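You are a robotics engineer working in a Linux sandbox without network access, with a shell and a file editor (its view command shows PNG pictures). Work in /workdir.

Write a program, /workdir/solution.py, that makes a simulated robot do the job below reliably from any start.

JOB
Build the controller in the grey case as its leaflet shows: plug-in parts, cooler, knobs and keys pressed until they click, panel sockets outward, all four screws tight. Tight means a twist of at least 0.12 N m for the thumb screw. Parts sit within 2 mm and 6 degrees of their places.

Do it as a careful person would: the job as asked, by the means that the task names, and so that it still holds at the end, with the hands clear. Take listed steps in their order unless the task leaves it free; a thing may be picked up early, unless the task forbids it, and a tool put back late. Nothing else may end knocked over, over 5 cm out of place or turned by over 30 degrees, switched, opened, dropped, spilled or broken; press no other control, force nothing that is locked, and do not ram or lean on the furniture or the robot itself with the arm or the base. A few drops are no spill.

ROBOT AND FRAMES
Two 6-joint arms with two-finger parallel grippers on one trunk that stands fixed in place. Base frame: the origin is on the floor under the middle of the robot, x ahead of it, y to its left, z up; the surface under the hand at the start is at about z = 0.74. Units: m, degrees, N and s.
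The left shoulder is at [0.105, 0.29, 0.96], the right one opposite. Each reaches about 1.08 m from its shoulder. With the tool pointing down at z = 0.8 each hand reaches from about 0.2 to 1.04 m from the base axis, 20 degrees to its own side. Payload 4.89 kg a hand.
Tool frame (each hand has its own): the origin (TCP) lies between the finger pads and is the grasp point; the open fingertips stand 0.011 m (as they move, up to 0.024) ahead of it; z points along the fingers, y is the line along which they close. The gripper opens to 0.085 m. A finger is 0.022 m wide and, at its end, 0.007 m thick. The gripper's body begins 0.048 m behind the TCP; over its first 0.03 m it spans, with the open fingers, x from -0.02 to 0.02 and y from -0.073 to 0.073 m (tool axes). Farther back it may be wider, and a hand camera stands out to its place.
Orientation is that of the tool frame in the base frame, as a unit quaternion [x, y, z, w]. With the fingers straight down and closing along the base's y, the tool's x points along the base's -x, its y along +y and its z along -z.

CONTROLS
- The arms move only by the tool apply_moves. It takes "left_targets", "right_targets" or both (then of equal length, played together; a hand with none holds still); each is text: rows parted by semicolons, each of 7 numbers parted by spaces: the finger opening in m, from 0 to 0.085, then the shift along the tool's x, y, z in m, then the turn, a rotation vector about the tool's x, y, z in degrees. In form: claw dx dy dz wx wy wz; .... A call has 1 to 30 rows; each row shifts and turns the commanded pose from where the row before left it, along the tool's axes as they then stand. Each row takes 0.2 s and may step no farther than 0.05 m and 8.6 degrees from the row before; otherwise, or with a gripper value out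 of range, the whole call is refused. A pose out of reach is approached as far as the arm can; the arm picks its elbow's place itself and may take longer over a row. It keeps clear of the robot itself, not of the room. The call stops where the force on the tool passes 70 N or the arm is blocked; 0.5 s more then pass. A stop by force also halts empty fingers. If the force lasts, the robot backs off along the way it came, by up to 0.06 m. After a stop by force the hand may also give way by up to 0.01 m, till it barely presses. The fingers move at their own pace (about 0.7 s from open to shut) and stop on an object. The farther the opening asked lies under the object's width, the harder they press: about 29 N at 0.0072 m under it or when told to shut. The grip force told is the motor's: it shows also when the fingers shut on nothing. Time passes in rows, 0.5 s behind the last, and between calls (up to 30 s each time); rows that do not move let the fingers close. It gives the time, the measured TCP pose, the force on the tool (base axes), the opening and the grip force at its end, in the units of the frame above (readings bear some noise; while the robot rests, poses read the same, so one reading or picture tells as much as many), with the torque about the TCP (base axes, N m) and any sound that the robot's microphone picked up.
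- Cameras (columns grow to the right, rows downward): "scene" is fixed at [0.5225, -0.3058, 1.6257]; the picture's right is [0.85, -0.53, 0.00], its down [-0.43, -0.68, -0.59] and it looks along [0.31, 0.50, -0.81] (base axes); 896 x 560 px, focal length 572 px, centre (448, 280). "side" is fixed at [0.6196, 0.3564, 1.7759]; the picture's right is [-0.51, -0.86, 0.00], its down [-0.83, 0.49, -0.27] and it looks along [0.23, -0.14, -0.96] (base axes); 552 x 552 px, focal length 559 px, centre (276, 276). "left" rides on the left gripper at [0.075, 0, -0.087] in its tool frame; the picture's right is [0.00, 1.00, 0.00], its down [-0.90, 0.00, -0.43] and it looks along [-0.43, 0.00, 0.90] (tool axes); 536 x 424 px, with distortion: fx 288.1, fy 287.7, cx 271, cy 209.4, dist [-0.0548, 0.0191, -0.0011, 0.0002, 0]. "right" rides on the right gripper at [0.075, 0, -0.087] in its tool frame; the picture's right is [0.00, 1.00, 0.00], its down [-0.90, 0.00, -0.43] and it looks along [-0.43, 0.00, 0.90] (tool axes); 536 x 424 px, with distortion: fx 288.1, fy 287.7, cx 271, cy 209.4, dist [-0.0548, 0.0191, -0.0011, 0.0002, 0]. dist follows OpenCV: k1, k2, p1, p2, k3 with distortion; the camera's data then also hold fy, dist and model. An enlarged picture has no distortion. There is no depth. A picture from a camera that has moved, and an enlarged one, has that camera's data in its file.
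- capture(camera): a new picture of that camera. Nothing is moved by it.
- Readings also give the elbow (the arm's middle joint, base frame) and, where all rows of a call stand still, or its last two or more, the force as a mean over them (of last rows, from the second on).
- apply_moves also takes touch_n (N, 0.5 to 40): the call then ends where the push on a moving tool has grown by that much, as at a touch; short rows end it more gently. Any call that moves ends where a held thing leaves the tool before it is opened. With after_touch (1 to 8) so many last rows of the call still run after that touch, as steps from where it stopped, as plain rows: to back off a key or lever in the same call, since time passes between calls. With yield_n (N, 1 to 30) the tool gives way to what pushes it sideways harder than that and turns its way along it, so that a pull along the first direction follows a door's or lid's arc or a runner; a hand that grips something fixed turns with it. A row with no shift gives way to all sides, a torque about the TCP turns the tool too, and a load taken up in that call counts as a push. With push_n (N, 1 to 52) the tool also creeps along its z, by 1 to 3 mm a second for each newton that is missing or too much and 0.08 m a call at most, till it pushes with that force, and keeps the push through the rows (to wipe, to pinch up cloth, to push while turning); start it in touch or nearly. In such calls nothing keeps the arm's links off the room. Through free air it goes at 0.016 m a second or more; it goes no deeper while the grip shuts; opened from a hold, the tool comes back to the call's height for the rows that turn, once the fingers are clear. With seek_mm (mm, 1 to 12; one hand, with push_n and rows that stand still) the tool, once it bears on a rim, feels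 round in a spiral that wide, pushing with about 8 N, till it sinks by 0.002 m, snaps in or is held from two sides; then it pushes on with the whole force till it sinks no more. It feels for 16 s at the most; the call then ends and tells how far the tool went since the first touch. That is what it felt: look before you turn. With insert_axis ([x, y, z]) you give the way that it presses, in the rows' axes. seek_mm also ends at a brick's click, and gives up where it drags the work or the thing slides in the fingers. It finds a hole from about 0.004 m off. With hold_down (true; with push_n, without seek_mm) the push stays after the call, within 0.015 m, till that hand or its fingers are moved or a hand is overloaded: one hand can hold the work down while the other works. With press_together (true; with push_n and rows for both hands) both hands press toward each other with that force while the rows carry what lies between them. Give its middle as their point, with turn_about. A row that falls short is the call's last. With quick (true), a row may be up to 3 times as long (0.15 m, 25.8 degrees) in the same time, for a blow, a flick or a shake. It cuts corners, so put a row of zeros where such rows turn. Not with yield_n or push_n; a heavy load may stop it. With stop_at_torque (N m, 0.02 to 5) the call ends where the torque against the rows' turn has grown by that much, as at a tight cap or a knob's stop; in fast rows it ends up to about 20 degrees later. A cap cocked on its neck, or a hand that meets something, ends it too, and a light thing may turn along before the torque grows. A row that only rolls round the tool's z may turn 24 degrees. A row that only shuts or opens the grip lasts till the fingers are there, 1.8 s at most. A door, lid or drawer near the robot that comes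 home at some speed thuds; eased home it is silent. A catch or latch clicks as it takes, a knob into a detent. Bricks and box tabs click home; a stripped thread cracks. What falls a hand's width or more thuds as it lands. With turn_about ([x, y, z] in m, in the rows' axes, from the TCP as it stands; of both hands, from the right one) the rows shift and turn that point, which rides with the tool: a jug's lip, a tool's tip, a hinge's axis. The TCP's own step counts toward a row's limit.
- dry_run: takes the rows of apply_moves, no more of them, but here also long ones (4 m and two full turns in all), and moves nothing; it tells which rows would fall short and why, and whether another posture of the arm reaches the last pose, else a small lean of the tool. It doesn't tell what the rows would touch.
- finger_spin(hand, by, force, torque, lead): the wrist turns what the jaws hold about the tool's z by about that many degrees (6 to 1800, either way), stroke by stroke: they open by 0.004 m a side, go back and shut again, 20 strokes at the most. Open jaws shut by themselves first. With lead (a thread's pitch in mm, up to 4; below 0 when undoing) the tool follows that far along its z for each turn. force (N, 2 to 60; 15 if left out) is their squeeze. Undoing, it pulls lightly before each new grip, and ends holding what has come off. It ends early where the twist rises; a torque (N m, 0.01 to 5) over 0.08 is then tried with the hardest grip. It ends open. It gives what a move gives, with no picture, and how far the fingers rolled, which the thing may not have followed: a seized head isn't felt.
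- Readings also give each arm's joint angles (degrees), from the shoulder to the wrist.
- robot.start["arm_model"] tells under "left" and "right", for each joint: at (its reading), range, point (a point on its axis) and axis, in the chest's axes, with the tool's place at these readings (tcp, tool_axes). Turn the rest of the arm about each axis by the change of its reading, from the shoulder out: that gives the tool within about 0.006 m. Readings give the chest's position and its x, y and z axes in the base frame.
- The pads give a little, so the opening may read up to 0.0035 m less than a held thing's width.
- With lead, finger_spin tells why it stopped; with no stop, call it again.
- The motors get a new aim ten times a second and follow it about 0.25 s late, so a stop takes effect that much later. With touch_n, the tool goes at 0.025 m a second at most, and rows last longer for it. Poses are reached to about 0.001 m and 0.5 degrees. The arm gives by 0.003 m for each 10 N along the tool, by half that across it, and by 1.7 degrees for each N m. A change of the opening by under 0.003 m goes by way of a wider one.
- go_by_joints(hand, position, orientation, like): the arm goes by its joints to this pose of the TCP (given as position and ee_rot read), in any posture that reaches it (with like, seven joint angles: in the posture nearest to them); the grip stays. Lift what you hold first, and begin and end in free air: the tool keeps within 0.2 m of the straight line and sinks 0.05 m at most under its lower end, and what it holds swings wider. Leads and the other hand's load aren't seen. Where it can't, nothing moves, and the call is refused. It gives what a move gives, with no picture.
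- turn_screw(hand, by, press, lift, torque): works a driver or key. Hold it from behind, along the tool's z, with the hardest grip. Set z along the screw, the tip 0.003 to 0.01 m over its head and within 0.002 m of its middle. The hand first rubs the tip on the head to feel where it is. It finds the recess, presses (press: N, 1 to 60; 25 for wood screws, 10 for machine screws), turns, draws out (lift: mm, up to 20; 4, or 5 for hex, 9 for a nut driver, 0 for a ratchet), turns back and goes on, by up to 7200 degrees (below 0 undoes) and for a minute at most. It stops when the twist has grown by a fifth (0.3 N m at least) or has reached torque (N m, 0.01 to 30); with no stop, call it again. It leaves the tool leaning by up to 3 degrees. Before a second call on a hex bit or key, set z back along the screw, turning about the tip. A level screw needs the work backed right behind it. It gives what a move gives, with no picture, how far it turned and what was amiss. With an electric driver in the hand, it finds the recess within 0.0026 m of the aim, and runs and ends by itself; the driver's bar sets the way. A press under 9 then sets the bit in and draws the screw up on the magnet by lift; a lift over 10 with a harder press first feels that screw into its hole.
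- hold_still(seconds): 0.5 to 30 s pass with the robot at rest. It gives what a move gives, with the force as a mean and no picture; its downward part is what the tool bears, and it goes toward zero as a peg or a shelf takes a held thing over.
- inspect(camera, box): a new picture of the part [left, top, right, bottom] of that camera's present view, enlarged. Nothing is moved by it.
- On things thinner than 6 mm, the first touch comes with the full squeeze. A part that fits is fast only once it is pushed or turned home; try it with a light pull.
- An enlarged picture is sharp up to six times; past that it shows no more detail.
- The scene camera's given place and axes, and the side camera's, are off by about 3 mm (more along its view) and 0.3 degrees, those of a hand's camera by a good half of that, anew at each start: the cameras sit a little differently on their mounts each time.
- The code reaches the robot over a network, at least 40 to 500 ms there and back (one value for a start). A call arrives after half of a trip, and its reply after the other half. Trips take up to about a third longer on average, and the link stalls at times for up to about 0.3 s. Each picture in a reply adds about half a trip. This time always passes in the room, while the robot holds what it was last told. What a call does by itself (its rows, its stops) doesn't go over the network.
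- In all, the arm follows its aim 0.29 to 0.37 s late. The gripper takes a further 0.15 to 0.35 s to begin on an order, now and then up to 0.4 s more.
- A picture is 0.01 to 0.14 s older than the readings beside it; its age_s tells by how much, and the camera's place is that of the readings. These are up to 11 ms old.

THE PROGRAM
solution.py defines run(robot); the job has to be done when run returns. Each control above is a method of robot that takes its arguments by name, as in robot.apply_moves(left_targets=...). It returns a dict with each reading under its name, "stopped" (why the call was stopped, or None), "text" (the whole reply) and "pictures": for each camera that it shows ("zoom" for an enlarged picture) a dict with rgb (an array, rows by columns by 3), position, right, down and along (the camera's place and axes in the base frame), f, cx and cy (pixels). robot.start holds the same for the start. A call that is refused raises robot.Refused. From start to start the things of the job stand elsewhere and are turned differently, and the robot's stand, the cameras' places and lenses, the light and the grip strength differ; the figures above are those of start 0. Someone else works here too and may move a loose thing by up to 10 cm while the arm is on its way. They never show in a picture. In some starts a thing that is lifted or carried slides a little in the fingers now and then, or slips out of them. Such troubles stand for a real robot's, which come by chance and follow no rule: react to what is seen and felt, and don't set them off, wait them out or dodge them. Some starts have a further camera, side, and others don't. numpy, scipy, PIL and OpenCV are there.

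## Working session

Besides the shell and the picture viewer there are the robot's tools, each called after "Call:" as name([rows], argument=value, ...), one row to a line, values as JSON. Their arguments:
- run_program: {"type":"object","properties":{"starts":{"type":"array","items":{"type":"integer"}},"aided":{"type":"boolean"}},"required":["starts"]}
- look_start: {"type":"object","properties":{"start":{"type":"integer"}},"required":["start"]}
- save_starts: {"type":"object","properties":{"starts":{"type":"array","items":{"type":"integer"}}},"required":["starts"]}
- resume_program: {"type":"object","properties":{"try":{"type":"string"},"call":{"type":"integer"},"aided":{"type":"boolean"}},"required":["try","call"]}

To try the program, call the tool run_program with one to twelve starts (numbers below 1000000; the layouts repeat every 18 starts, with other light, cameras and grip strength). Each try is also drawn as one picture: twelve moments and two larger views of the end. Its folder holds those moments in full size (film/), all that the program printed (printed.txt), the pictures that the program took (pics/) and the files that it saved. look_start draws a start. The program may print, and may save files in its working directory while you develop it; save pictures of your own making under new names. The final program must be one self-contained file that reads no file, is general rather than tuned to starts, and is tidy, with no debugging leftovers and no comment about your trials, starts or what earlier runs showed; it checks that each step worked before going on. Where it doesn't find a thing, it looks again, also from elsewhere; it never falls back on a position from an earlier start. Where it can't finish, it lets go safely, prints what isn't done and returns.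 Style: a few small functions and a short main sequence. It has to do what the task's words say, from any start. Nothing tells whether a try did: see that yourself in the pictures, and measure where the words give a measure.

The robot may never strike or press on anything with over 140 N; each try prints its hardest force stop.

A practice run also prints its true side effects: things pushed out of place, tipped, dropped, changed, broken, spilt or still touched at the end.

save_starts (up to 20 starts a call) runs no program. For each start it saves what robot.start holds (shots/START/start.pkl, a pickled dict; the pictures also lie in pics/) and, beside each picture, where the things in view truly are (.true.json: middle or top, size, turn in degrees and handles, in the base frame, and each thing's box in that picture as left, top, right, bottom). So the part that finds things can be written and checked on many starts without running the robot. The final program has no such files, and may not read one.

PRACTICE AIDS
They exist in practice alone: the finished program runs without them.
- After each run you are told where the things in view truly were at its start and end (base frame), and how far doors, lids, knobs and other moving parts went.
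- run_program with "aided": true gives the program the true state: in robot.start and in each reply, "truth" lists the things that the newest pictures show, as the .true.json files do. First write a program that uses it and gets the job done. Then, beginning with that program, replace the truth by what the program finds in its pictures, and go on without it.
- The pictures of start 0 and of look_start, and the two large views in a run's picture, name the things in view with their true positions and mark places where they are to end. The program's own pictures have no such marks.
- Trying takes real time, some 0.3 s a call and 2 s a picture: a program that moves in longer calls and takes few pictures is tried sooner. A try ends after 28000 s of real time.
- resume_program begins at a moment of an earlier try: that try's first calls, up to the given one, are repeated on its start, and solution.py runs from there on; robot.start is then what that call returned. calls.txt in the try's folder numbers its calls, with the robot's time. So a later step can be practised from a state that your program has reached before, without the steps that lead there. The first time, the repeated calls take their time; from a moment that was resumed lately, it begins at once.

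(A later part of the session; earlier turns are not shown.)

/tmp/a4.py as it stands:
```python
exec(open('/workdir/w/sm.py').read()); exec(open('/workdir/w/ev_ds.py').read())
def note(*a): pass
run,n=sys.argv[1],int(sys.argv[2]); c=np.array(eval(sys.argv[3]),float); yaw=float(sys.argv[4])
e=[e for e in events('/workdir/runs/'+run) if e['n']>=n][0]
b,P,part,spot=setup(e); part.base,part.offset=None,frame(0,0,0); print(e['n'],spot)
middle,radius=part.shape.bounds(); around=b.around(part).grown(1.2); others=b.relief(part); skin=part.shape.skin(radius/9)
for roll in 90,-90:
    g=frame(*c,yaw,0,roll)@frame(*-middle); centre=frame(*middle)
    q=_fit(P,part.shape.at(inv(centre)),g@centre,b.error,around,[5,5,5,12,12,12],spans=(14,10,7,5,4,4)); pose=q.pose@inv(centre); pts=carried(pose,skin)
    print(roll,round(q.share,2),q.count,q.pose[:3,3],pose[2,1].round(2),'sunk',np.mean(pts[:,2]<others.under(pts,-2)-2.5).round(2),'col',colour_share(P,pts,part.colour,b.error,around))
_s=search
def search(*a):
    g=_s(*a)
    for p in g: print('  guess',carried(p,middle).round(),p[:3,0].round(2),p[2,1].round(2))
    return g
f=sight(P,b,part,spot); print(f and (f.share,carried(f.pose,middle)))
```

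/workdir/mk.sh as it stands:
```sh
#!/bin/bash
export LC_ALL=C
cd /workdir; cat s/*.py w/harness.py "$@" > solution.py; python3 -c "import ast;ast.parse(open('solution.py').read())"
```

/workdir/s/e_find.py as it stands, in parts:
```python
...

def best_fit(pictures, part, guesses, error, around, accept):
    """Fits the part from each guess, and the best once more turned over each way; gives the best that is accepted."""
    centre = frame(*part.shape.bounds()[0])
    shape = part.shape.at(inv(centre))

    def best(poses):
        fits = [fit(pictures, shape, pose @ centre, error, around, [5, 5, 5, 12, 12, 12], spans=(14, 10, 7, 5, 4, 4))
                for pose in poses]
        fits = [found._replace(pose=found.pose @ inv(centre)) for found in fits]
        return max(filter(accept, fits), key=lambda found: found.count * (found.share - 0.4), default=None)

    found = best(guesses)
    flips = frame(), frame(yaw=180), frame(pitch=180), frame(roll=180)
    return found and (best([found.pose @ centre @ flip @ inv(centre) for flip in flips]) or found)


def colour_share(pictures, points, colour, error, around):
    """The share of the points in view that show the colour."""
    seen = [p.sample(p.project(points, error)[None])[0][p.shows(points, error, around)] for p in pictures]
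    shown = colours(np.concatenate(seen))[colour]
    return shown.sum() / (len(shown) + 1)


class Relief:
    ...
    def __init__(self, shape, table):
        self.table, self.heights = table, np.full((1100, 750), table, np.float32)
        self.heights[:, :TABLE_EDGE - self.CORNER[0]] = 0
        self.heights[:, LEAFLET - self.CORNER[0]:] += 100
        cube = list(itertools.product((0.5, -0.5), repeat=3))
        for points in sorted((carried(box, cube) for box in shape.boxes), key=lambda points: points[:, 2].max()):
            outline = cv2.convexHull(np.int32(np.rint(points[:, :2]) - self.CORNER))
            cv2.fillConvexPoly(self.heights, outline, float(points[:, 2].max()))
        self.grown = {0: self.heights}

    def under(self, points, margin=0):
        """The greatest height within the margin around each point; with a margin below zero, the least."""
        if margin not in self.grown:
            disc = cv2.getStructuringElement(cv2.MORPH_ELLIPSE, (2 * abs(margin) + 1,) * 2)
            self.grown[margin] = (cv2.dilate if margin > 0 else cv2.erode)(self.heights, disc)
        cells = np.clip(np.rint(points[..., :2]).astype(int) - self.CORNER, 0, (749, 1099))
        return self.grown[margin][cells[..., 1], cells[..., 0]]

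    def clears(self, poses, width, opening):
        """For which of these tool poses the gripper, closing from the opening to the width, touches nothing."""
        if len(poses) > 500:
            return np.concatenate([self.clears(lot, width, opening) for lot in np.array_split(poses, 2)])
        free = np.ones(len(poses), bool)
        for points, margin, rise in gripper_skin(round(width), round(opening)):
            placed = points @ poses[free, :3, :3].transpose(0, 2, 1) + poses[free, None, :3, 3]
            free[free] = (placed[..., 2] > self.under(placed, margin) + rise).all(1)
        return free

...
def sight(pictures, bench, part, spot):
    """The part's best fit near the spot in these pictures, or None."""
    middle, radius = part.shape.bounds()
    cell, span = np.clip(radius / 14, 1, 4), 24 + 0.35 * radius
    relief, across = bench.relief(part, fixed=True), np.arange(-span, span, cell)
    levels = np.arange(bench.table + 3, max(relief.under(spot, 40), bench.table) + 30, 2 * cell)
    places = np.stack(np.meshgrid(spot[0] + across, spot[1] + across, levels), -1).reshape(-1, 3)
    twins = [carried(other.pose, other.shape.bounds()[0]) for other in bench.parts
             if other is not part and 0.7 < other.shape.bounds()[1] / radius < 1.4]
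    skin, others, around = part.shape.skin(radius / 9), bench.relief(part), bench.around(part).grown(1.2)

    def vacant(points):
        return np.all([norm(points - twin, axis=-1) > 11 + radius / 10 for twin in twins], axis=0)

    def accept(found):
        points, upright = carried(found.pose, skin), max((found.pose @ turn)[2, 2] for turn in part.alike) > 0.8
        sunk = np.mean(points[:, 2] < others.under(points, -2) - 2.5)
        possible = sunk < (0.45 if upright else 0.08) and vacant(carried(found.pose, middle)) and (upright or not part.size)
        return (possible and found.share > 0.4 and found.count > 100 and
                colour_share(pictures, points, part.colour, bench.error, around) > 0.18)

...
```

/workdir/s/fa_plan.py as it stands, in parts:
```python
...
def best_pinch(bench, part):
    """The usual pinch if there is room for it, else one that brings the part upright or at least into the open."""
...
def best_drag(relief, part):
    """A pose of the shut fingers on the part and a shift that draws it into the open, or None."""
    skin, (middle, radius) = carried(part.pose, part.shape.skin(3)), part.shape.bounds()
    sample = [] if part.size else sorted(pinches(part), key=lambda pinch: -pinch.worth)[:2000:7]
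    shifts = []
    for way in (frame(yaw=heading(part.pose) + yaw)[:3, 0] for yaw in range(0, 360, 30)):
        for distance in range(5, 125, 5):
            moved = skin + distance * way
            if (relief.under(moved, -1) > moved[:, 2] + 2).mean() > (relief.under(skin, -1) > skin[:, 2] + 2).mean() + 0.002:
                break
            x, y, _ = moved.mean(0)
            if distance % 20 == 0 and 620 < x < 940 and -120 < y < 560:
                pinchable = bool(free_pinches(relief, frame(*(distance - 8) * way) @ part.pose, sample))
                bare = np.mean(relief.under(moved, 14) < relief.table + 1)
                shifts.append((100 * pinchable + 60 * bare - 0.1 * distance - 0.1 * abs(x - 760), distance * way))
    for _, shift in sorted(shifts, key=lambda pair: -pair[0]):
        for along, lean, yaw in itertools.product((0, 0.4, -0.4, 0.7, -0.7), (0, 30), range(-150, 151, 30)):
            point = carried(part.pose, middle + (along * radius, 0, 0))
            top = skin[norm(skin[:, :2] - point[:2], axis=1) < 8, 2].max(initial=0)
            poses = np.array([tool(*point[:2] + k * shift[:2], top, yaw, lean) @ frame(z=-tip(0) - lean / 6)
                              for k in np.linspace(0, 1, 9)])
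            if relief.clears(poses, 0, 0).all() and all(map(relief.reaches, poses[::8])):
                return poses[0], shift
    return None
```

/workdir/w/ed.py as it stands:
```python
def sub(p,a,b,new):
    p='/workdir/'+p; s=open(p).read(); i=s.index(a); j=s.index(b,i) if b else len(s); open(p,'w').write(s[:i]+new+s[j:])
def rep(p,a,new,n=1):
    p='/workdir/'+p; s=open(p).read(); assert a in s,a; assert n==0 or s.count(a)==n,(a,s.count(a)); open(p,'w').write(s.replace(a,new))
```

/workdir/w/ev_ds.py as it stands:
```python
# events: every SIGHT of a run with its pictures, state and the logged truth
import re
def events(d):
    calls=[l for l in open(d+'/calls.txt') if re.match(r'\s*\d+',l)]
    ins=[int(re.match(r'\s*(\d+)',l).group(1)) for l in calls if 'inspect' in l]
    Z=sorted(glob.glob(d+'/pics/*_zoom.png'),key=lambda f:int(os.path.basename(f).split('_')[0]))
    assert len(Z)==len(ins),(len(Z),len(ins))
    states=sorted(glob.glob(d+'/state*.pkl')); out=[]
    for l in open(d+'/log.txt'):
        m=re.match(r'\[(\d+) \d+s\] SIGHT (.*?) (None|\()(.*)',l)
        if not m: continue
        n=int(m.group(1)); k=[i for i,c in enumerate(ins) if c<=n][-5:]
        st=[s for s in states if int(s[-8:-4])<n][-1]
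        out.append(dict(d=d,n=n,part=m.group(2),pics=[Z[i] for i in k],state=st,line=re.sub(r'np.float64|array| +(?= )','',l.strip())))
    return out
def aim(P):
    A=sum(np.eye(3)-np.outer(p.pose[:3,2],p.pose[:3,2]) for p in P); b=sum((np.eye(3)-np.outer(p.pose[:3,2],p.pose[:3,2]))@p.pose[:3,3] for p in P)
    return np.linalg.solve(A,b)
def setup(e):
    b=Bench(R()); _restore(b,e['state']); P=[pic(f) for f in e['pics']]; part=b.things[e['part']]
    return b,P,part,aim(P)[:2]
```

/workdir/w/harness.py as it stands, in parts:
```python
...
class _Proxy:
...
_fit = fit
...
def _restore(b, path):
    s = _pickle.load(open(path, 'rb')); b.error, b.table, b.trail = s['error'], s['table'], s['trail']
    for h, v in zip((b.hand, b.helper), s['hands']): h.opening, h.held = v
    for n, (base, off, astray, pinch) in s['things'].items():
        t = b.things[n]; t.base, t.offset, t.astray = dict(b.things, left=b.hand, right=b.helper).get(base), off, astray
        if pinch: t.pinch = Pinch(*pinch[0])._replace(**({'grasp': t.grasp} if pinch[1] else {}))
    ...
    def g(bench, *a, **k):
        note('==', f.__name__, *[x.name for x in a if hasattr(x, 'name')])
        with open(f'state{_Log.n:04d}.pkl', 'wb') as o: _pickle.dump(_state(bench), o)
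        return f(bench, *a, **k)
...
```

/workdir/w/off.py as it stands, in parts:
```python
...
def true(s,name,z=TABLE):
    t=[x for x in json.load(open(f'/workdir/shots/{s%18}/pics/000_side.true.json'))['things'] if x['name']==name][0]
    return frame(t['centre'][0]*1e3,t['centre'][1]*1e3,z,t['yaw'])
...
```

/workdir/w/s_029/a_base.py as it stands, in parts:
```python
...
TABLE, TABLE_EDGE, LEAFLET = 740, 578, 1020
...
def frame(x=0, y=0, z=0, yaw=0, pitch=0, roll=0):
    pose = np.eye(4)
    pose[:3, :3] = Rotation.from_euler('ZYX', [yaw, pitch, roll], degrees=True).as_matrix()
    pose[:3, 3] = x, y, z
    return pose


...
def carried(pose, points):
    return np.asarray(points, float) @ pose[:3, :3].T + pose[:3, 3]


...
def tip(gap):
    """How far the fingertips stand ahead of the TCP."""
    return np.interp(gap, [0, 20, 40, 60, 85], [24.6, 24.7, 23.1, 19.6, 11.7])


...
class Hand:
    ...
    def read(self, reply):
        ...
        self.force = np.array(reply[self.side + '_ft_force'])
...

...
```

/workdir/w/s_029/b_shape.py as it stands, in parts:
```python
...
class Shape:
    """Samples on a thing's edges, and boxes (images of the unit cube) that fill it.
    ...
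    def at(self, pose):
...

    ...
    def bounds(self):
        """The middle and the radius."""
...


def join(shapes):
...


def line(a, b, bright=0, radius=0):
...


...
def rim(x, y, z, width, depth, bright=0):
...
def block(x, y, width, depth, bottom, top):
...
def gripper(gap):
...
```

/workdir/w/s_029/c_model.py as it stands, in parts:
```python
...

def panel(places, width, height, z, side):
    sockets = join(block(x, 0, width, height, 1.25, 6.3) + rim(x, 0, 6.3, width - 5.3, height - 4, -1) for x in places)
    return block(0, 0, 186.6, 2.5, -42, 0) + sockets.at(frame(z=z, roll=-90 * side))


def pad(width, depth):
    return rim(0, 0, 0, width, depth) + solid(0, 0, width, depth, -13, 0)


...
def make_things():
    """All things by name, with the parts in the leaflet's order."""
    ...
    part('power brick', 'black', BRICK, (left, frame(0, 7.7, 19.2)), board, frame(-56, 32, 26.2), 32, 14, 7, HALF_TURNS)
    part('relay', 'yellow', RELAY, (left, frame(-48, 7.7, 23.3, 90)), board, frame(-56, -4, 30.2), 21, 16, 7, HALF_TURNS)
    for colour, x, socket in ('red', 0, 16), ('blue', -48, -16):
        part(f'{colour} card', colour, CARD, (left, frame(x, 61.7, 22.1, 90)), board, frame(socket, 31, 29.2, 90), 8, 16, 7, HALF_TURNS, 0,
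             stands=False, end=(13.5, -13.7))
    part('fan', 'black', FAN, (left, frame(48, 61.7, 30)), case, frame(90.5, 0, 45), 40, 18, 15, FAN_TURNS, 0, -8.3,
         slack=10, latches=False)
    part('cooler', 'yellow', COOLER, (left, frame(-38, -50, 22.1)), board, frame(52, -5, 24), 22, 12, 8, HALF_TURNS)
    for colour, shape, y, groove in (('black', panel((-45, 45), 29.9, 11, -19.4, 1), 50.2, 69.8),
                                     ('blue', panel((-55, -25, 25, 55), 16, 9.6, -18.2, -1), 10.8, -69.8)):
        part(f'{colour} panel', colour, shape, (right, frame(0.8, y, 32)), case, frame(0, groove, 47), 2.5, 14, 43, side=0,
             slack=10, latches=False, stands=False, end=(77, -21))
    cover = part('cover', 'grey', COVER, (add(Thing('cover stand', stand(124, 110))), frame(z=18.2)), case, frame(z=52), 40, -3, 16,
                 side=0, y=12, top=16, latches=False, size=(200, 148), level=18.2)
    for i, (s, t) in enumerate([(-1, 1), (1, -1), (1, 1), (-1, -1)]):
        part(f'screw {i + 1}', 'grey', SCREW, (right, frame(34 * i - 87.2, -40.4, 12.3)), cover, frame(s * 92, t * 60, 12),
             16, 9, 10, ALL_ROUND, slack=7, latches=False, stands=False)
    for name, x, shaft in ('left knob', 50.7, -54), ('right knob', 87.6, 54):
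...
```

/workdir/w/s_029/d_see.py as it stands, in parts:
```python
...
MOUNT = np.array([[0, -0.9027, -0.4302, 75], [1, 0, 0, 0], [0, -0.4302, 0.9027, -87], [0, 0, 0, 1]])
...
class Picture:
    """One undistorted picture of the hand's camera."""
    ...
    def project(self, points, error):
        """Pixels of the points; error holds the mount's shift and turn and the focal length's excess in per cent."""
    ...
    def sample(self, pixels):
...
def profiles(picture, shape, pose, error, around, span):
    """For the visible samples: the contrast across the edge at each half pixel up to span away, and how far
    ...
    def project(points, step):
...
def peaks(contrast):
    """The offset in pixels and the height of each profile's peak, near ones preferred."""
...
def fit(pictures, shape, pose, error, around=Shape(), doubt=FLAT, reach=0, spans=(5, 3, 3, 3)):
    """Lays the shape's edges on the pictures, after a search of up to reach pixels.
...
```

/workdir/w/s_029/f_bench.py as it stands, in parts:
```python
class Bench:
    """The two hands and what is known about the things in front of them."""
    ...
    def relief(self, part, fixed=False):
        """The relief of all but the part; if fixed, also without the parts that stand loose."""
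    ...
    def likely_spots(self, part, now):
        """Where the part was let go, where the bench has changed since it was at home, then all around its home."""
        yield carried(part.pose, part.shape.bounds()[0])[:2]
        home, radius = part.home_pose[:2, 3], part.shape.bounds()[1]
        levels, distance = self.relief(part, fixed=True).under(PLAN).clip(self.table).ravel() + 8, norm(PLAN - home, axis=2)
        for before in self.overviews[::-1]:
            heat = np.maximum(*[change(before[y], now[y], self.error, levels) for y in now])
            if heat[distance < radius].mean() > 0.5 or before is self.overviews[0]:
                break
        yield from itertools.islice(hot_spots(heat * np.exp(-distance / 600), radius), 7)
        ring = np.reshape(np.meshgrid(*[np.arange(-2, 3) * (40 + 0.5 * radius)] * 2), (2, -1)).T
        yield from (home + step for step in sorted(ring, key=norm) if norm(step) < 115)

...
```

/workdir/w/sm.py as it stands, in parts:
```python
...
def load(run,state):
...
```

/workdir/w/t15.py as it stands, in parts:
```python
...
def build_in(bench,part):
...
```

View /tmp/v.jpg

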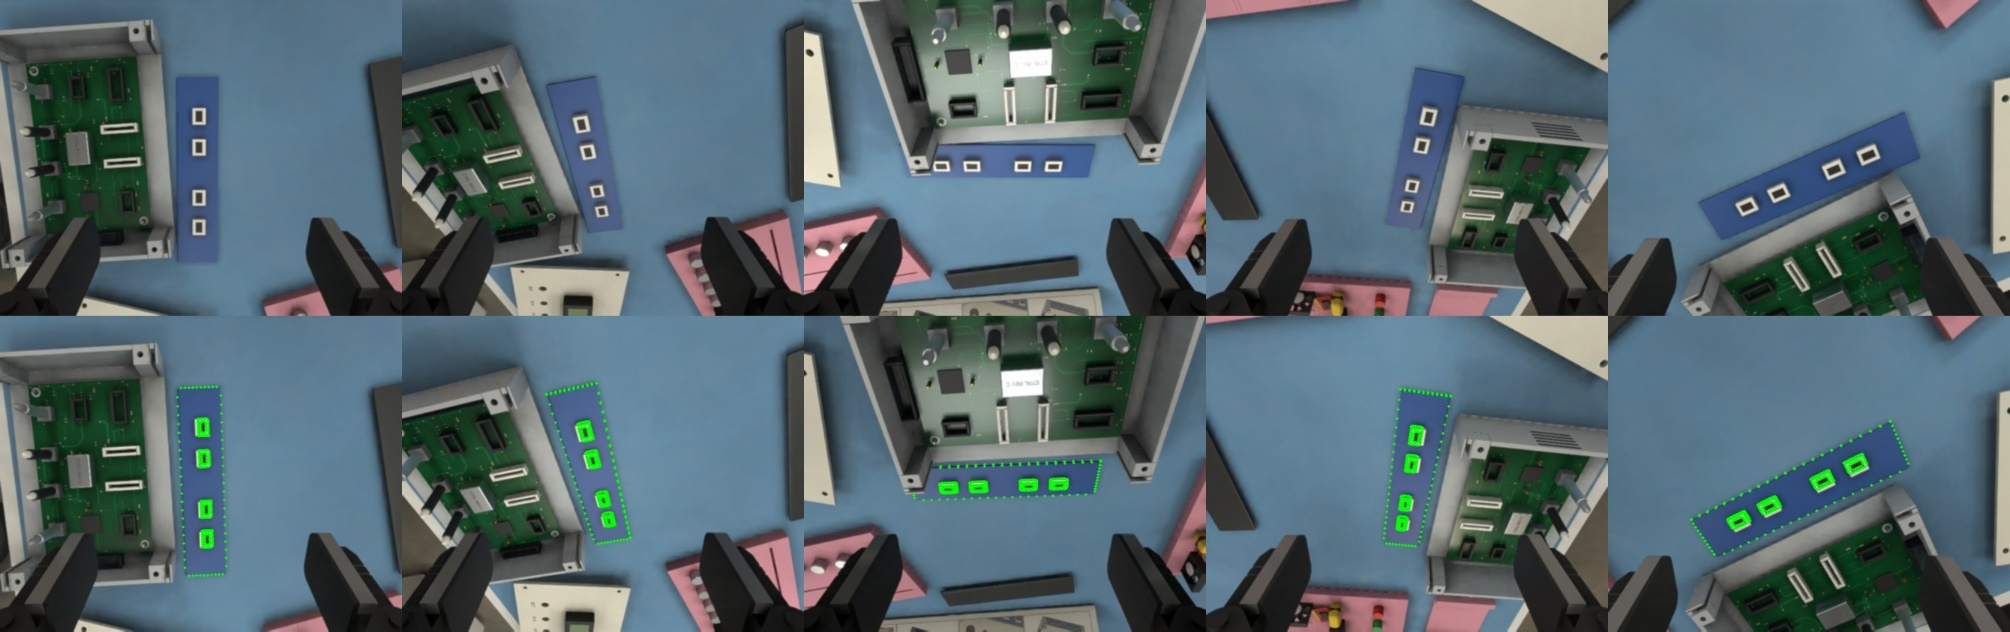

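```bash
cd /workdir; cat > /tmp/a6.py <<'E'
exec(open('/workdir/w/sm.py').read()); exec(open('/workdir/w/ev_ds.py').read())
def note(*a): pass
import pickle
data=[]
for d in sorted(glob.glob('/workdir/runs/030_*')):
  for e in events(d):
    if 'panel' not in e['part'] or 'None' in e['line']: continue
    b,P,part,spot=setup(e); c=aim(P)
    if c[2]<900: continue
    tilt=float(re.search(r'\]\), (\d+)\)',e['line']).group(1))
    if not 40<tilt<140: continue
    plate=block(0,0,186.6,2.5,-42,0).at(frame(z=21))
    fs=[_fit(P,plate,frame(*c,45,0,r),b.error,Shape(),[5,5,5,12,12,12],spans=(14,10,7,5,4,4,3)) for r in (70,-70)]
    q=max(fs,key=lambda f:f.share); pose=q.pose
    if pose[2,1]<0: pose=pose@frame(yaw=180)
    # frame: y = face normal (up), z = true top of the panel
    true_tilt=float(e['line'].split(',')[-1].strip(' )'))
    if (pose[2,2]>0)!=(true_tilt<90): pose=pose@frame(pitch=180)
    print(d[-7:],e['n'],part.name,round(q.share,2),'fit tilt',tilt,'true',true_tilt,flush=True)
    data.append((part.name,P,pose,b.error))
rows=[]
for name in 'black panel','blue panel':
  for name2,P,pose,err in [x for x in data if x[0]==name][:3]:
    X,Z=np.meshgrid(np.arange(-100,100,.125),np.arange(26,-26,-.125)); ims=[]
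    p=max(P,key=lambda p:-(p.pose[:3,2]@pose[:3,1]))
    pts=carried(pose,np.stack([X,X*0+6.3,Z],-1).reshape(-1,3))
    im=p.sample(p.project(pts,err).reshape(*X.shape,2)); rows.append(im[::2,::2])
cv2.imwrite('/tmp/v.jpg',np.vstack([np.hstack([a,b]) for a,b in zip(rows[:3],rows[3:6])])[...,::-1])
pickle.dump([(n,[(p.image,p.pose,p.focal,p.centre) for p in P],pose,err) for n,P,pose,err in data],open('/tmp/faces.pkl','wb'))
E
python3 /tmp/a6.py
```

```text
start80 424 black panel 0.77 fit tilt 69.0 true 70.0
start81 761 blue panel 0.79 fit tilt 111.0 true 110.0
start82 299 black panel 0.67 fit tilt 70.0 true 70.0
start83 305 black panel 0.76 fit tilt 69.0 true 70.0
start83 450 blue panel 0.83 fit tilt 69.0 true 70.0
start84 385 blue panel 0.31 fit tilt 70.0 true 70.0
start87 314 black panel 0.79 fit tilt 69.0 true 70.0
start87 483 blue panel 0.8 fit tilt 110.0 true 110.0[ WARN:0@12.736] global loadsave.cpp:1063 imwrite_ Unsupported depth image for selected encoder is fallbacked to CV_8U.
```

View /tmp/v.jpg

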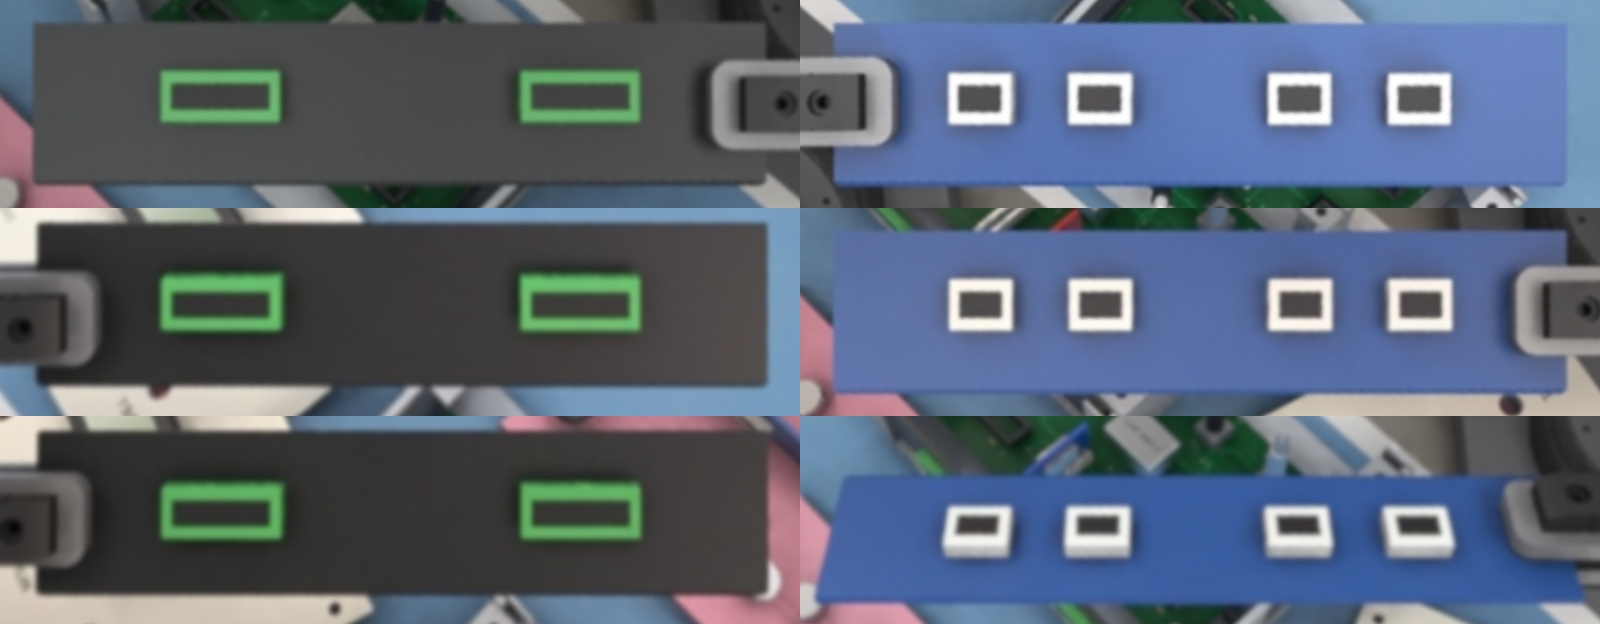

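```bash
cd /workdir; cat > /tmp/a7.py <<'E'
exec(open('/workdir/w/sm.py').read())
def note(*a): pass
raw=pickle.load(open('/tmp/faces.pkl','rb')); D=[]
for n,Ps,pose,err in raw:
    P=[]
    for im,po,f,c in Ps:
        p=Picture.__new__(Picture); p.image,p.pose,p.focal,p.centre=im,po,f,c; p.tool=po@inv(MOUNT); p.fingers=gripper(85).at(p.tool); P.append(p)
    D.append((n,P,pose,err))
del D[5]
def shape(name,v):
    z,h,d,w,iw,ih,H=v; places=(-45,45) if 'black' in name else (-55,-25,25,55)
    s=join(block(x,0,w,h,1.25,d)+rim(x,0,d,iw,ih,-1) for x in places)
    return block(0,0,186.6,2.5,-H/2,H/2)+s.at(frame(z=z,roll=-90))
def score(name,v,flip=frame()):
    out=[]
    for n,P,pose,err in D:
        if n!=name: continue
        S=shape(name,v); q=_fit(P,S,pose@flip,err,Shape(),[5,5,5,12,12,12],spans=(7,4,3))
        o,h=peaks(np.concatenate([profiles(p,S,q.pose,err,Shape(),3)[0] for p in P]))
        out.append((np.mean(np.exp(-(o/0.6)**2)*(h>3)),q.share))
    return np.array(out)
for name,v in ('black panel',[1.5,13,7,30,24,7,42]),('blue panel',[1.5,13,7,16,11,7,42]):
    v=np.array(v,float); best=score(name,v)[:,0].mean()
    for step in .6,.3:
      for _ in range(2):
        for k in range(6):
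            for s in step,-step:
                while True:
                    u=v.copy(); u[k]+=s; sc=score(name,u)[:,0].mean()
                    if sc>best: v,best=u,sc
                    else: break
    print(name,v,best,score(name,v)[:,1],'flipped',score(name,v,frame(pitch=180))[:,1],flush=True)
E
timeout 570 python3 /tmp/a7.py
```

```text
black panel [ 1.5 13.   5.8 29.7 24.6  6.7 42. ] 0.5927258287277719 [0.85 0.84 0.82 0.85] flipped [0.59 0.62 0.62 0.58]
blue panel [ 1.5 13.   8.2 16.  10.4  6.4 42. ] 0.577811590272899 [0.79 0.77 0.78] flipped [0.76 0.53 0.72]
```

```bash
cd /workdir; cat > /tmp/e2.py <<'E'
exec(open('/workdir/w/ed.py').read())
sub('s/c_model.py','def panel(','def pad(','''def panel(places, width, depth, side):
    sockets = join(block(x, 0, width, 13, 1.25, depth) + rim(x, 0, depth, width - 5.5, 6.5, -1) for x in places)
    long_edges = join(line((x, s * 1.25, z), (x + 45, s * 1.25, z)) for x in (-90, -45, 0, 45) for s in (1, -1) for z in (0, -42))
    return block(0, 0, 186.6, 2.5, -42, 0) + long_edges + sockets.at(frame(z=-19.5, roll=-90 * side))


''')
rep('s/c_model.py',"panel((-45, 45), 29.9, 11, -19.4, 1)","panel((-45, 45), 29.9, 6, 1)")
rep('s/c_model.py',"panel((-55, -25, 25, 55), 16, 9.6, -18.2, -1)","panel((-55, -25, 25, 55), 16, 8, -1)")
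sub('s/e_find.py','    def best(poses):','def colour_share','''    def fitted(poses):
        fits = [fit(pictures, shape, pose @ centre, error, around, [5, 5, 5, 12, 12, 12], spans=(14, 10, 7, 5, 4, 4))
                for pose in poses]
        return [found._replace(pose=found.pose @ inv(centre)) for found in fits]

    def merit(found):
        return found.count * (found.share - 0.4)

    fits = fitted(guesses)
    first = max(fits, key=lambda found: (accept(found), merit(found)))
    flips = frame(), frame(yaw=180), frame(pitch=180), frame(roll=180)
    fits += fitted(found.pose @ centre @ flip @ inv(centre) for found in (first, max(fits, key=merit)) for flip in flips)
    return max(filter(accept, fits), key=merit, default=None)


''')
rep('s/f_bench.py',"if heat[distance < radius].mean() > 0.5 or before is self.overviews[0]:","if part.pinch or heat[distance < radius].mean() > 0.5:")
rep('s/fa_plan.py',"frame(z=-tip(0) - lean / 6)","frame(x=-lean / 3, z=-tip(0))")
E
python3 /tmp/e2.py; ./mk.sh; cat > /tmp/a8.py <<'E'
exec(open('/tmp/a7.py').read().split('def shape')[0])
T=make_things()
for n,P,pose,err in D:
    S=T[n].shape.at(frame(z=21)); g=pose@(frame(yaw=180) if 'blue' in n else frame())
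    print(n,[(round(q.share,2),q.count) for q in (_fit(P,S,g@f,err,Shape(),[5,5,5,12,12,12],spans=(14,10,7,5,4,4)) for f in (frame(),frame(pitch=180),frame(yaw=180)))])
E
python3 /tmp/a8.py; python3 /tmp/a4.py 030_start86 780 780,158,744 -95 | grep -v guess; python3 /tmp/a4.py 030_start82 380 674,175,767 -90 | grep -v guess;  python3 /tmp/a4.py 030_start80 525 674,157,767 -93 | cut -c1-100
```

```text
black panel [(np.float64(0.87), 1789), (np.float64(0.65), 1815), (np.float64(0.84), 1005)]
blue panel [(np.float64(0.81), 2375), (np.float64(0.71), 2375), (np.float64(0.91), 1005)]
black panel [(np.float64(0.83), 1886), (np.float64(0.71), 1886), (np.float64(0.79), 1076)]
black panel [(np.float64(0.86), 1886), (np.float64(0.71), 1886), (np.float64(0.81), 1076)]
blue panel [(np.float64(0.83), 2443), (np.float64(0.63), 2375), (np.float64(0.92), 1005)]
black panel [(np.float64(0.89), 1815), (np.float64(0.71), 1789), (np.float64(0.87), 1005)]
blue panel [(np.float64(0.84), 2443), (np.float64(0.68), 2375), (np.float64(0.88), 1005)]
784 [787.   162.36]
90 0.92 1006 [781.06 157.73 737.92] 1.0 sunk 0.19 col 0.49229374433363554
-90 0.88 2304 [781.08 157.8  743.49] -1.0 sunk 0.0 col 0.4359090909090909
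(np.float64(0.8844984802431611), array([781.09, 157.79, 743.6 ]))
395 [610.83 176.8 ]
90 0.91 840 [675.17 175.46 765.44] 1.0 sunk 0.0 col 0.8954918032786885
-90 0.37 2110 [675.3  175.36 772.23] -1.0 sunk 0.0 col 0.8921326076199901
(np.float64(0.4748201438848921), array([670.84, 191.4 , 790.72]))
531 [679.72 160.27]
90 0.93 915 [673.88 156.15 766.49] 1.0 sunk 0.0 col 0.9120615088899567
-90 0.39 2217 [673.94 156.13 773.26] -1.0 sunk 0.0 col 0.9127205199628597
  guess [674. 175. 768.] [-0. -1.  0.] 1.0
  guess [674. 175. 768.] [0. 1. 0.] 1.0
  guess [670. 159. 752.] [-0. -1.  0.] 0.87
  guess [670. 151. 752.] [0. 1. 0.] 0.87
  guess [670. 143. 760.] [-0.1  -0.99  0.  ] 1.0
  guess [670. 143. 760.] [0.1  0.99 0.  ] 1.0
  guess [670. 151. 752.] [-0.1  -0.99  0.  ] 0.87
  guess [670. 151. 752.] [0.1  0.99 0.  ] 0.87
  guess [674. 159. 752.] [0. 1. 0.] 0.87
  guess [674. 159. 752.] [-0. -1.  0.] 0.87
  guess [674. 159. 752.] [-0.1  -0.99  0.  ] 0.87
  guess [674. 159. 752.] [0.1  0.99 0.  ] 0.87
  guess [674. 139. 784.] [-0.09 -0.86 -0.5 ] 0.87
  guess [674. 139. 784.] [0.09 0.86 0.5 ] 0.87
  guess [678. 167. 792.] [-0.   -0.87  0.5 ] 0.87
  guess [674. 175. 784.] [ 0.    0.87 -0.5 ] 0.87
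  guess [674. 139. 784.] [-0.   -0.87 -0.5 ] 0.87
  guess [674. 167. 792.] [ 0.03  0.9  -0.43] 0.75
  guess [674. 139. 784.] [0.   0.87 0.5 ] 0.87
  guess [674. 167. 792.] [-0.03 -0.9   0.43] 0.75
  guess [674. 143. 792.] [-0.09 -0.86 -0.5 ] 0.87
  guess [674. 143. 792.] [0.09 0.86 0.5 ] 0.87
  guess [674. 179. 776.] [-0. -1.  0.] 1.0
  guess [674. 179. 776.] [0. 1. 0.] 1.0
  guess [674. 167. 792.] [ 0.03  0.9  -0.43] 0.75
  guess [674. 167. 792.] [-0.03 -0.9   0.43] 0.75
  guess [678. 171. 792.] [-0.   -0.87  0.5 ] 0.87
  guess [674. 179. 776.] [-0.1  -0.99  0.  ] 1.0
  guess [674. 179. 776.] [0.1  0.99 0.  ] 1.0
  guess [674. 147. 792.] [0.1  0.99 0.  ] 0.87
  guess [674. 143. 792.] [-0.   -0.87 -0.5 ] 0.87
  guess [674. 147. 792.] [-0.1  -0.99  0.  ] 0.87
  guess [670. 147. 792.] [-0.06 -0.9  -0.43] 0.75
  guess [678. 171. 792.] [ 0.    0.87 -0.5 ] 0.87
  guess [674. 147. 792.] [0. 1. 0.] 0.87
  guess [674. 143. 792.] [0.   0.87 0.5 ] 0.87
  guess [674. 167. 792.] [ 0.09  0.86 -0.5 ] 0.87
  guess [670. 147. 792.] [0.06 0.9  0.43] 0.75
  guess [674. 167. 792.] [-0.09 -0.86  0.5 ] 0.87
  guess [674. 143. 792.] [-0.16 -0.89 -0.43] 0.75
(np.float64(0.4785714285714286), array([675.01, 144.08, 792.55]))
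```

```bash
cd /workdir; cat > /tmp/e3.py <<'E'
exec(open('/workdir/w/ed.py').read())
sub('s/e_find.py','def best_fit(','    shape = part.shape.at(inv(centre))','''def best_fit(pictures, part, guesses, error, around, accept):
    """Fits the part from each guess, and the best once more turned over and shifted; gives the best that is accepted."""
    middle, radius = part.shape.bounds()
    centre = frame(*middle)
''')
sub('s/e_find.py','    flips = frame(), frame(yaw=180)','    return max(filter(accept, fits)','''    changes = [frame(yaw=180), frame(pitch=180), frame(roll=180), *(frame(k * radius / 8) for k in range(-2, 3))]
    fits += fitted(found.pose @ centre @ step @ inv(centre) for found in (first, max(fits, key=merit)) for step in changes)
''')
E
python3 /tmp/e3.py; ./mk.sh; time python3 /tmp/a4.py 030_start80 525 674,157,767 -93 | grep -v guess; python3 /tmp/a4.py 030_start80 500 674,157,767 -93 | grep -v guess; python3 /tmp/a4.py 030_start80 545 674,157,767 -93 | grep -v guess; w/ev2 030_start86 | sed -n '/DROP red card/,/DEADEND/p' | cut -c1-110
```

```text
531 [679.72 160.27]
90 0.93 915 [673.88 156.15 766.49] 1.0 sunk 0.0 col 0.9120615088899567
-90 0.39 2217 [673.94 156.13 773.26] -1.0 sunk 0.0 col 0.9127205199628597
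(np.float64(0.7943820224719101), array([674.8 , 178.38, 766.52]))
509 [609.05 158.27]
90 0.93 848 [674.02 156.4  766.44] 1.0 sunk 0.0 col 0.8885542168674698
-90 0.37 2128 [674.12 156.39 773.23] -1.0 sunk 0.0 col 0.8858536585365854
None
553 [671.61  94.23]
90 0.92 773 [673.73 156.14 766.27] 1.0 sunk 0.0 col 0.9094650205761317
-90 0.35 2025 [673.81 156.16 773.02] -1.0 sunk 0.0 col 0.9139731476877175
(np.float64(0.7796610169491526), array([672.86, 135.13, 766.22]))
79 DROP red card 3 12
(none x1) 108 SIGHT red card 0.86 495 888 405 757 90 input card 1.1 90
110 plan 875 401 757 0.01 None
110 DEADEND the red card lies where the fingers cannot get it
real	0m31.568s
user	0m30.571s
sys	0m1.085s
```

```bash
cd /workdir; cat > /tmp/e4.py <<'E'
exec(open('/workdir/w/ed.py').read())
sub('s/e_find.py','    fits = fitted(guesses)','    return max(filter(accept, fits)','''    fits = fitted(guesses)
    changes = [frame(yaw=180), frame(pitch=180), frame(roll=180), *(frame(k * radius / 8) for k in range(-2, 3))]
    for choosy in False, True, True:
        best = max(fits, key=lambda found: (choosy and accept(found), merit(found)))
        fits += fitted(best.pose @ centre @ step @ inv(centre) for step in changes)
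''')
E
python3 /tmp/e4.py; ./mk.sh; (time python3 /tmp/a4.py 030_start80 525 674,157,767 -93 | grep -v guess) & python3 /tmp/a4.py 030_start80 545 674,157,767 -93 | grep -v guess; wait
```

```text
553 [671.61  94.23]
90 0.92 773 [673.73 156.14 766.27] 1.0 sunk 0.0 col 0.9094650205761317
-90 0.35 2025 [673.81 156.16 773.02] -1.0 sunk 0.0 col 0.9139731476877175
(np.float64(0.7825030376670717), array([672.89, 135.66, 766.21]))
531 [679.72 160.27]
90 0.93 915 [673.88 156.15 766.49] 1.0 sunk 0.0 col 0.9120615088899567
-90 0.39 2217 [673.94 156.13 773.26] -1.0 sunk 0.0 col 0.9127205199628597
(np.float64(0.7943820224719101), array([674.8 , 178.38, 766.52]))
real	0m39.165s
user	0m33.859s
sys	0m1.266s
```

```bash
cd /workdir; sed 's/^_s=search/_f2=_fit\ndef fit(*a,**k):\n    q=_f2(*a,**k); print("   fit",a[2][:3,3].round(),"->",q.pose[:3,3].round(),q.pose[2,1].round(1),round(q.share,2),q.count,round(q.count*(q.share-.4))); return q\n_s=search/' /tmp/a4.py > /tmp/a4b.py; python3 /tmp/a4b.py 030_start80 525 674,157,767 -93 | grep -v guess | tail -26
```

```text
   fit [608. 156. 767.] -> [605. 150. 764.] -0.1 0.32 1138 -92
   fit [674. 156. 766.] -> [674. 156. 773.] -1.0 0.38 2242 -34
   fit [674. 156. 766.] -> [674. 156. 766.] 1.0 0.93 915 487
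   fit [674. 156. 766.] -> [674. 156. 773.] -1.0 0.39 2217 -24
   fit [675. 180. 766.] -> [675. 178. 767.] 1.0 0.79 890 351
   fit [674. 168. 766.] -> [674. 170. 766.] 1.0 0.85 896 402
   fit [674. 156. 766.] -> [674. 156. 766.] 1.0 0.93 915 487
   fit [673. 144. 766.] -> [673. 147. 767.] 1.0 0.86 903 417
   fit [673. 132. 766.] -> [673. 142. 767.] 1.0 0.85 900 409
   fit [675. 178. 767.] -> [675. 184. 773.] -1.0 0.32 2216 -183
   fit [675. 178. 767.] -> [675. 173. 767.] 1.0 0.81 887 366
   fit [675. 178. 767.] -> [675. 183. 773.] -1.0 0.32 2193 -177
   fit [676. 202. 767.] -> [676. 201. 767.] 1.0 0.67 906 247
   fit [675. 190. 767.] -> [675. 186. 767.] 1.0 0.77 882 323
   fit [675. 178. 767.] -> [675. 173. 767.] 1.0 0.81 889 367
   fit [674. 166. 767.] -> [674. 164. 767.] 1.0 0.87 905 421
   fit [674. 154. 767.] -> [674. 156. 766.] 1.0 0.93 915 487
   fit [675. 178. 767.] -> [675. 184. 773.] -1.0 0.32 2216 -183
   fit [675. 178. 767.] -> [675. 173. 767.] 1.0 0.81 887 366
   fit [675. 178. 767.] -> [675. 183. 773.] -1.0 0.32 2193 -177
   fit [676. 202. 767.] -> [676. 201. 767.] 1.0 0.67 906 247
   fit [675. 190. 767.] -> [675. 186. 767.] 1.0 0.77 882 323
   fit [675. 178. 767.] -> [675. 173. 767.] 1.0 0.81 889 367
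   fit [674. 166. 767.] -> [674. 164. 767.] 1.0 0.87 905 421
   fit [674. 154. 767.] -> [674. 156. 766.] 1.0 0.93 915 487
(np.float64(0.7943820224719101), array([674.8 , 178.38, 766.52]))
```

```bash
cd /workdir; cat > /tmp/e5.py <<'E'
exec(open('/workdir/w/ed.py').read())
rep('s/e_find.py',"if other is not part and 0.7 <","if other is not part and not other.size and 0.7 <")
rep('s/e_find.py',"for choosy in False, True, True:","for choosy in False, True:")
E
python3 /tmp/e5.py; ./mk.sh; python3 /tmp/a4.py 030_start80 525 674,157,767 -93 | grep -v guess | tail -1 & python3 /tmp/a4.py 030_start80 545 674,157,767 -93 | grep -v guess | tail -1; wait; cat > /tmp/a9.py <<'E'
exec(open('/workdir/w/sm.py').read()); exec(open('/workdir/w/ev_ds.py').read())
def note(*a): pass
run,n=sys.argv[1],int(sys.argv[2])
e=[e for e in events('/workdir/runs/'+run) if e['n']>=n][0]
b,P,part,spot=setup(e); part.base,part.offset=None,frame(0,0,0)
f=sight(P,b,part,spot); part.offset=f.pose; print(run,f.share,carried(f.pose,part.shape.bounds()[0]))
p=best_pinch(b,part); print(p and (p.width,p.opening,p.worth,(part.pose@p.grasp).round(2)))
if not p: print(best_drag(b.relief(part),part))
E
python3 /tmp/a9.py 030_start80 525 & python3 /tmp/a9.py 030_start86 108; wait
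```

```text
(np.float64(0.926261319534282), array([673.73, 156.13, 766.27]))
(np.float64(0.9333333333333333), array([673.88, 156.17, 766.49]))
030_start86 0.8752515090543259 [888.55 405.22 757.52]
None
None
030_start80 0.9333333333333333 [673.88 156.17 766.49]
(np.float64(41.99999999999999), np.float64(50.99999999999999), np.float64(46.060796953869584), array([[  0.04,   1.  ,  -0.01, 675.51],
       [  1.  ,  -0.04,  -0.09, 190.38],
       [ -0.09,  -0.01,  -1.  , 790.82],
       [  0.  ,   0.  ,   0.  ,   1.  ]]))
```

```bash
cd /workdir; cat > w/t16.py <<'E'
def test(robot):
    import os
    b=Bench(robot); _restore(b,'/workdir/runs/030_start81/state0344.pkl'); build_in(b,b.things['black panel'])
E
./mk.sh w/t16.py
```

```text
(no output)
```

Call:
resume_program(try="030_start81", call=344, aided=true)

```text
start 81: the program ran to its end; ended at 1208 s after 77 calls; force stops 0; side effects: none; picture: runs/031_start81/film.png
truly, at the start (base frame, m): controller case middle [0.875, 0.166, 0.764], turned -84.0 degrees; main board middle [0.668, 0.39, 0.78], turned -79.0 degrees; case fan middle [0.936, 0.326, 0.763], turned -112.0 degrees; input panel middle [0.917, -0.088, 0.764], turned -89.0 degrees; output panel middle [0.961, -0.087, 0.764], turned -89.0 degrees; controller cover middle [0.696, -0.116, 0.764], turned -105.0 degrees; plug-in relay middle [0.922, 0.435, 0.761], turned -22.0 degrees; power brick middle [0.904, 0.391, 0.759], turned -112.0 degrees; radio card middle [0.972, 0.415, 0.761], turned -112.0 degrees; input card middle [0.954, 0.371, 0.761], turned 68.0 degrees; backup battery middle [0.886, 0.346, 0.762], turned -112.0 degrees; processor cooler middle [0.864, 0.448, 0.764], turned -112.0 degrees; key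 cap middle [0.845, 0.4, 0.759], turned -112.0 degrees; key cap middle [0.83, 0.365, 0.759], turned -112.0 degrees; thumb screw middle [0.867, -0.001, 0.754], turned -89.0 degrees; thumb screw middle [0.867, -0.035, 0.754], turned -89.0 degrees
truly, at the end (base frame, m): controller case middle [0.685, 0.15, 0.764], turned -91.0 degrees; main board middle [0.685, 0.15, 0.777], turned -90.0 degrees; case fan middle [0.914, 0.328, 0.763], turned -112.0 degrees; input panel middle [0.918, -0.09, 0.764], turned -90.0 degrees; output panel middle [1.01, 0.16, 0.744], turned -83.0 degrees; controller cover middle [0.696, -0.116, 0.764], turned -105.0 degrees; plug-in relay middle [0.899, 0.437, 0.761], turned -22.0 degrees; power brick middle [0.88, 0.392, 0.759], turned -112.0 degrees; radio card middle [0.949, 0.417, 0.761], turned -112.0 degrees; input card middle [0.837, 0.324, 0.754], turned -114.0 degrees; backup battery middle [0.863, 0.347, 0.762], turned -112.0 degrees; processor cooler middle [0.842, 0.449, 0.764], turned -112.0 degrees; key cap middle [0.822, 0.401, 0.759], turned -112.0 degrees; key cap middle [0.808, 0.365, 0.759], turned -112.0 degrees; thumb screw middle [0.869, -0.003, 0.754], turned -90.0 degrees; thumb screw middle [0.869, -0.037, 0.754], turned -90.0 degrees
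 panel'])
                                                                           ~~~~~~~~^^^^^^^^^^^^^^^^^^^^^^^^^^^
  File "solution.py", line 1642, in g
    return f(bench, *a, **k)
  File "solution.py", line 1518, in build_in
    pick_up(bench, part)
    ~~~~~~~^^^^^^^^^^^^^
  File "solution.py", line 1642, in g
    return f(bench, *a, **k)
  File "solution.py", line 1481, in pick_up
    bench.locate(part)
    ~~~~~~~~~~~~^^^^^^
  File "solution.py", line 976, in locate
    raise DeadEnd(f'the {part.name} is nowhere to be seen')
<run_path>.DeadEnd: the black panel is nowhere to be seen
```

```bash
cd /workdir; w/ev2 031_start81 | cut -c1-110 | head -12; python3 - <<'E'
import cv2,numpy as np,glob
fs=sorted(glob.glob('/workdir/runs/031_start81/loc*'))
cv2.imwrite('/tmp/v.jpg',cv2.resize(np.vstack([cv2.imread(f) for f in (fs[0],fs[1])]),None,fx=.65,fy=.65))
E
```

```text
22 SIGHT black panel 0.41 1071 991 156 760 177 output panel 25.1 90
(none x6) 77 CRASH Traceback most recent call last:
77 real 313
```

View /tmp/v.jpg

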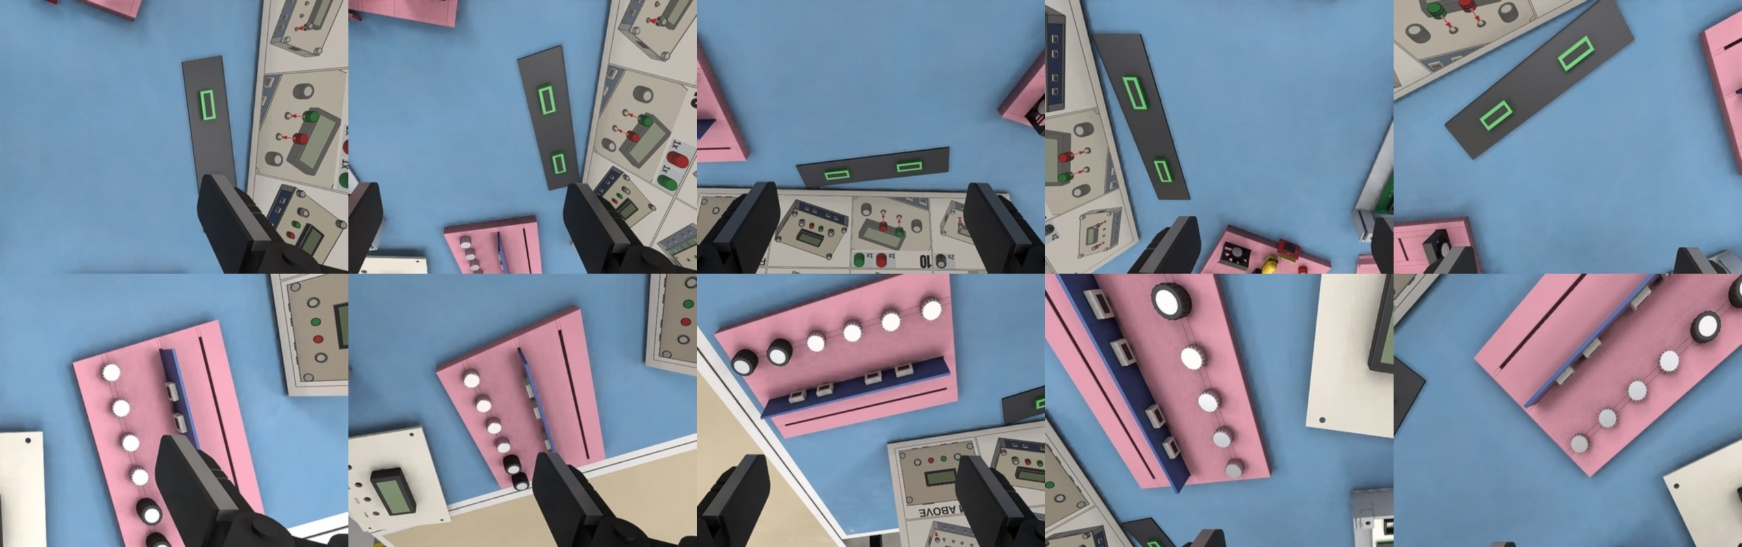

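```bash
cd /workdir; grep -n LEAFLET s/*.py; python3 - <<'E'
import glob,json,collections
for d in sorted(glob.glob('/workdir/shots/*'))[:20]:
    for f in glob.glob(d+'/pics/*scene*.true.json'):
        T=json.load(open(f)); T=T['things'] if isinstance(T,dict) else T
        for t in T:
            if 'leaf' in t['name'] or 'sheet' in t['name'] or 'instr' in t['name']: print(d[-3:],{k:v for k,v in t.items() if k!='box'})
E
cat > /tmp/e6.py <<'E'
exec(open('/workdir/w/ed.py').read())
rep('s/e_find.py',"        self.heights[:, LEAFLET - self.CORNER[0]:] += 100\n","")
rep('s/e_find.py',"            free[free] = (placed[..., 2] > self.under(placed, margin) + rise).all(1)\n","""            ground = np.maximum(self.under(placed, margin), self.table + 2 * (placed[..., 0] + margin - LEAFLET))
            free[free] = (placed[..., 2] > ground + rise).all(1)
""")
rep('s/fa_plan.py',"(0, 30), range(-150, 151, 30)","(0, 30, 45), range(-150, 151, 30)")
rep('s/fa_plan.py',"frame(x=-lean / 3, z=-tip(0))","frame(x=-min(lean, 10), z=-tip(0))")
E
python3 /tmp/e6.py; ./mk.sh; python3 /tmp/a9.py 031_start81 5 & python3 /tmp/a9.py 030_start81 340; wait
```

```text
s/a_base.py:17:TABLE, TABLE_EDGE, LEAFLET = 740, 578, 1020
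s/e_find.py:161:        self.heights[:, LEAFLET - self.CORNER[0]:] += 100
030_start81 0.9277721261444557 [963.37 159.32 743.82]
(np.float64(42.00000000000001), np.float64(51.00000000000001), np.float64(54.60192158640308), array([[  0.07,  -1.  ,   0.02, 962.88],
       [ -0.94,  -0.07,  -0.34, 167.51],
       [  0.34,   0.  ,  -0.94, 766.44],
       [  0.  ,   0.  ,   0.  ,   1.  ]]))Traceback (most recent call last):
  File "/tmp/a9.py", line 4, in <module>
    e=[e for e in events('/workdir/runs/'+run) if e['n']>=n][0]
                  ~~~~~~^^^^^^^^^^^^^^^^^^^^^^
  File "<string>", line 7, in events
AssertionError: (35, 132)
```

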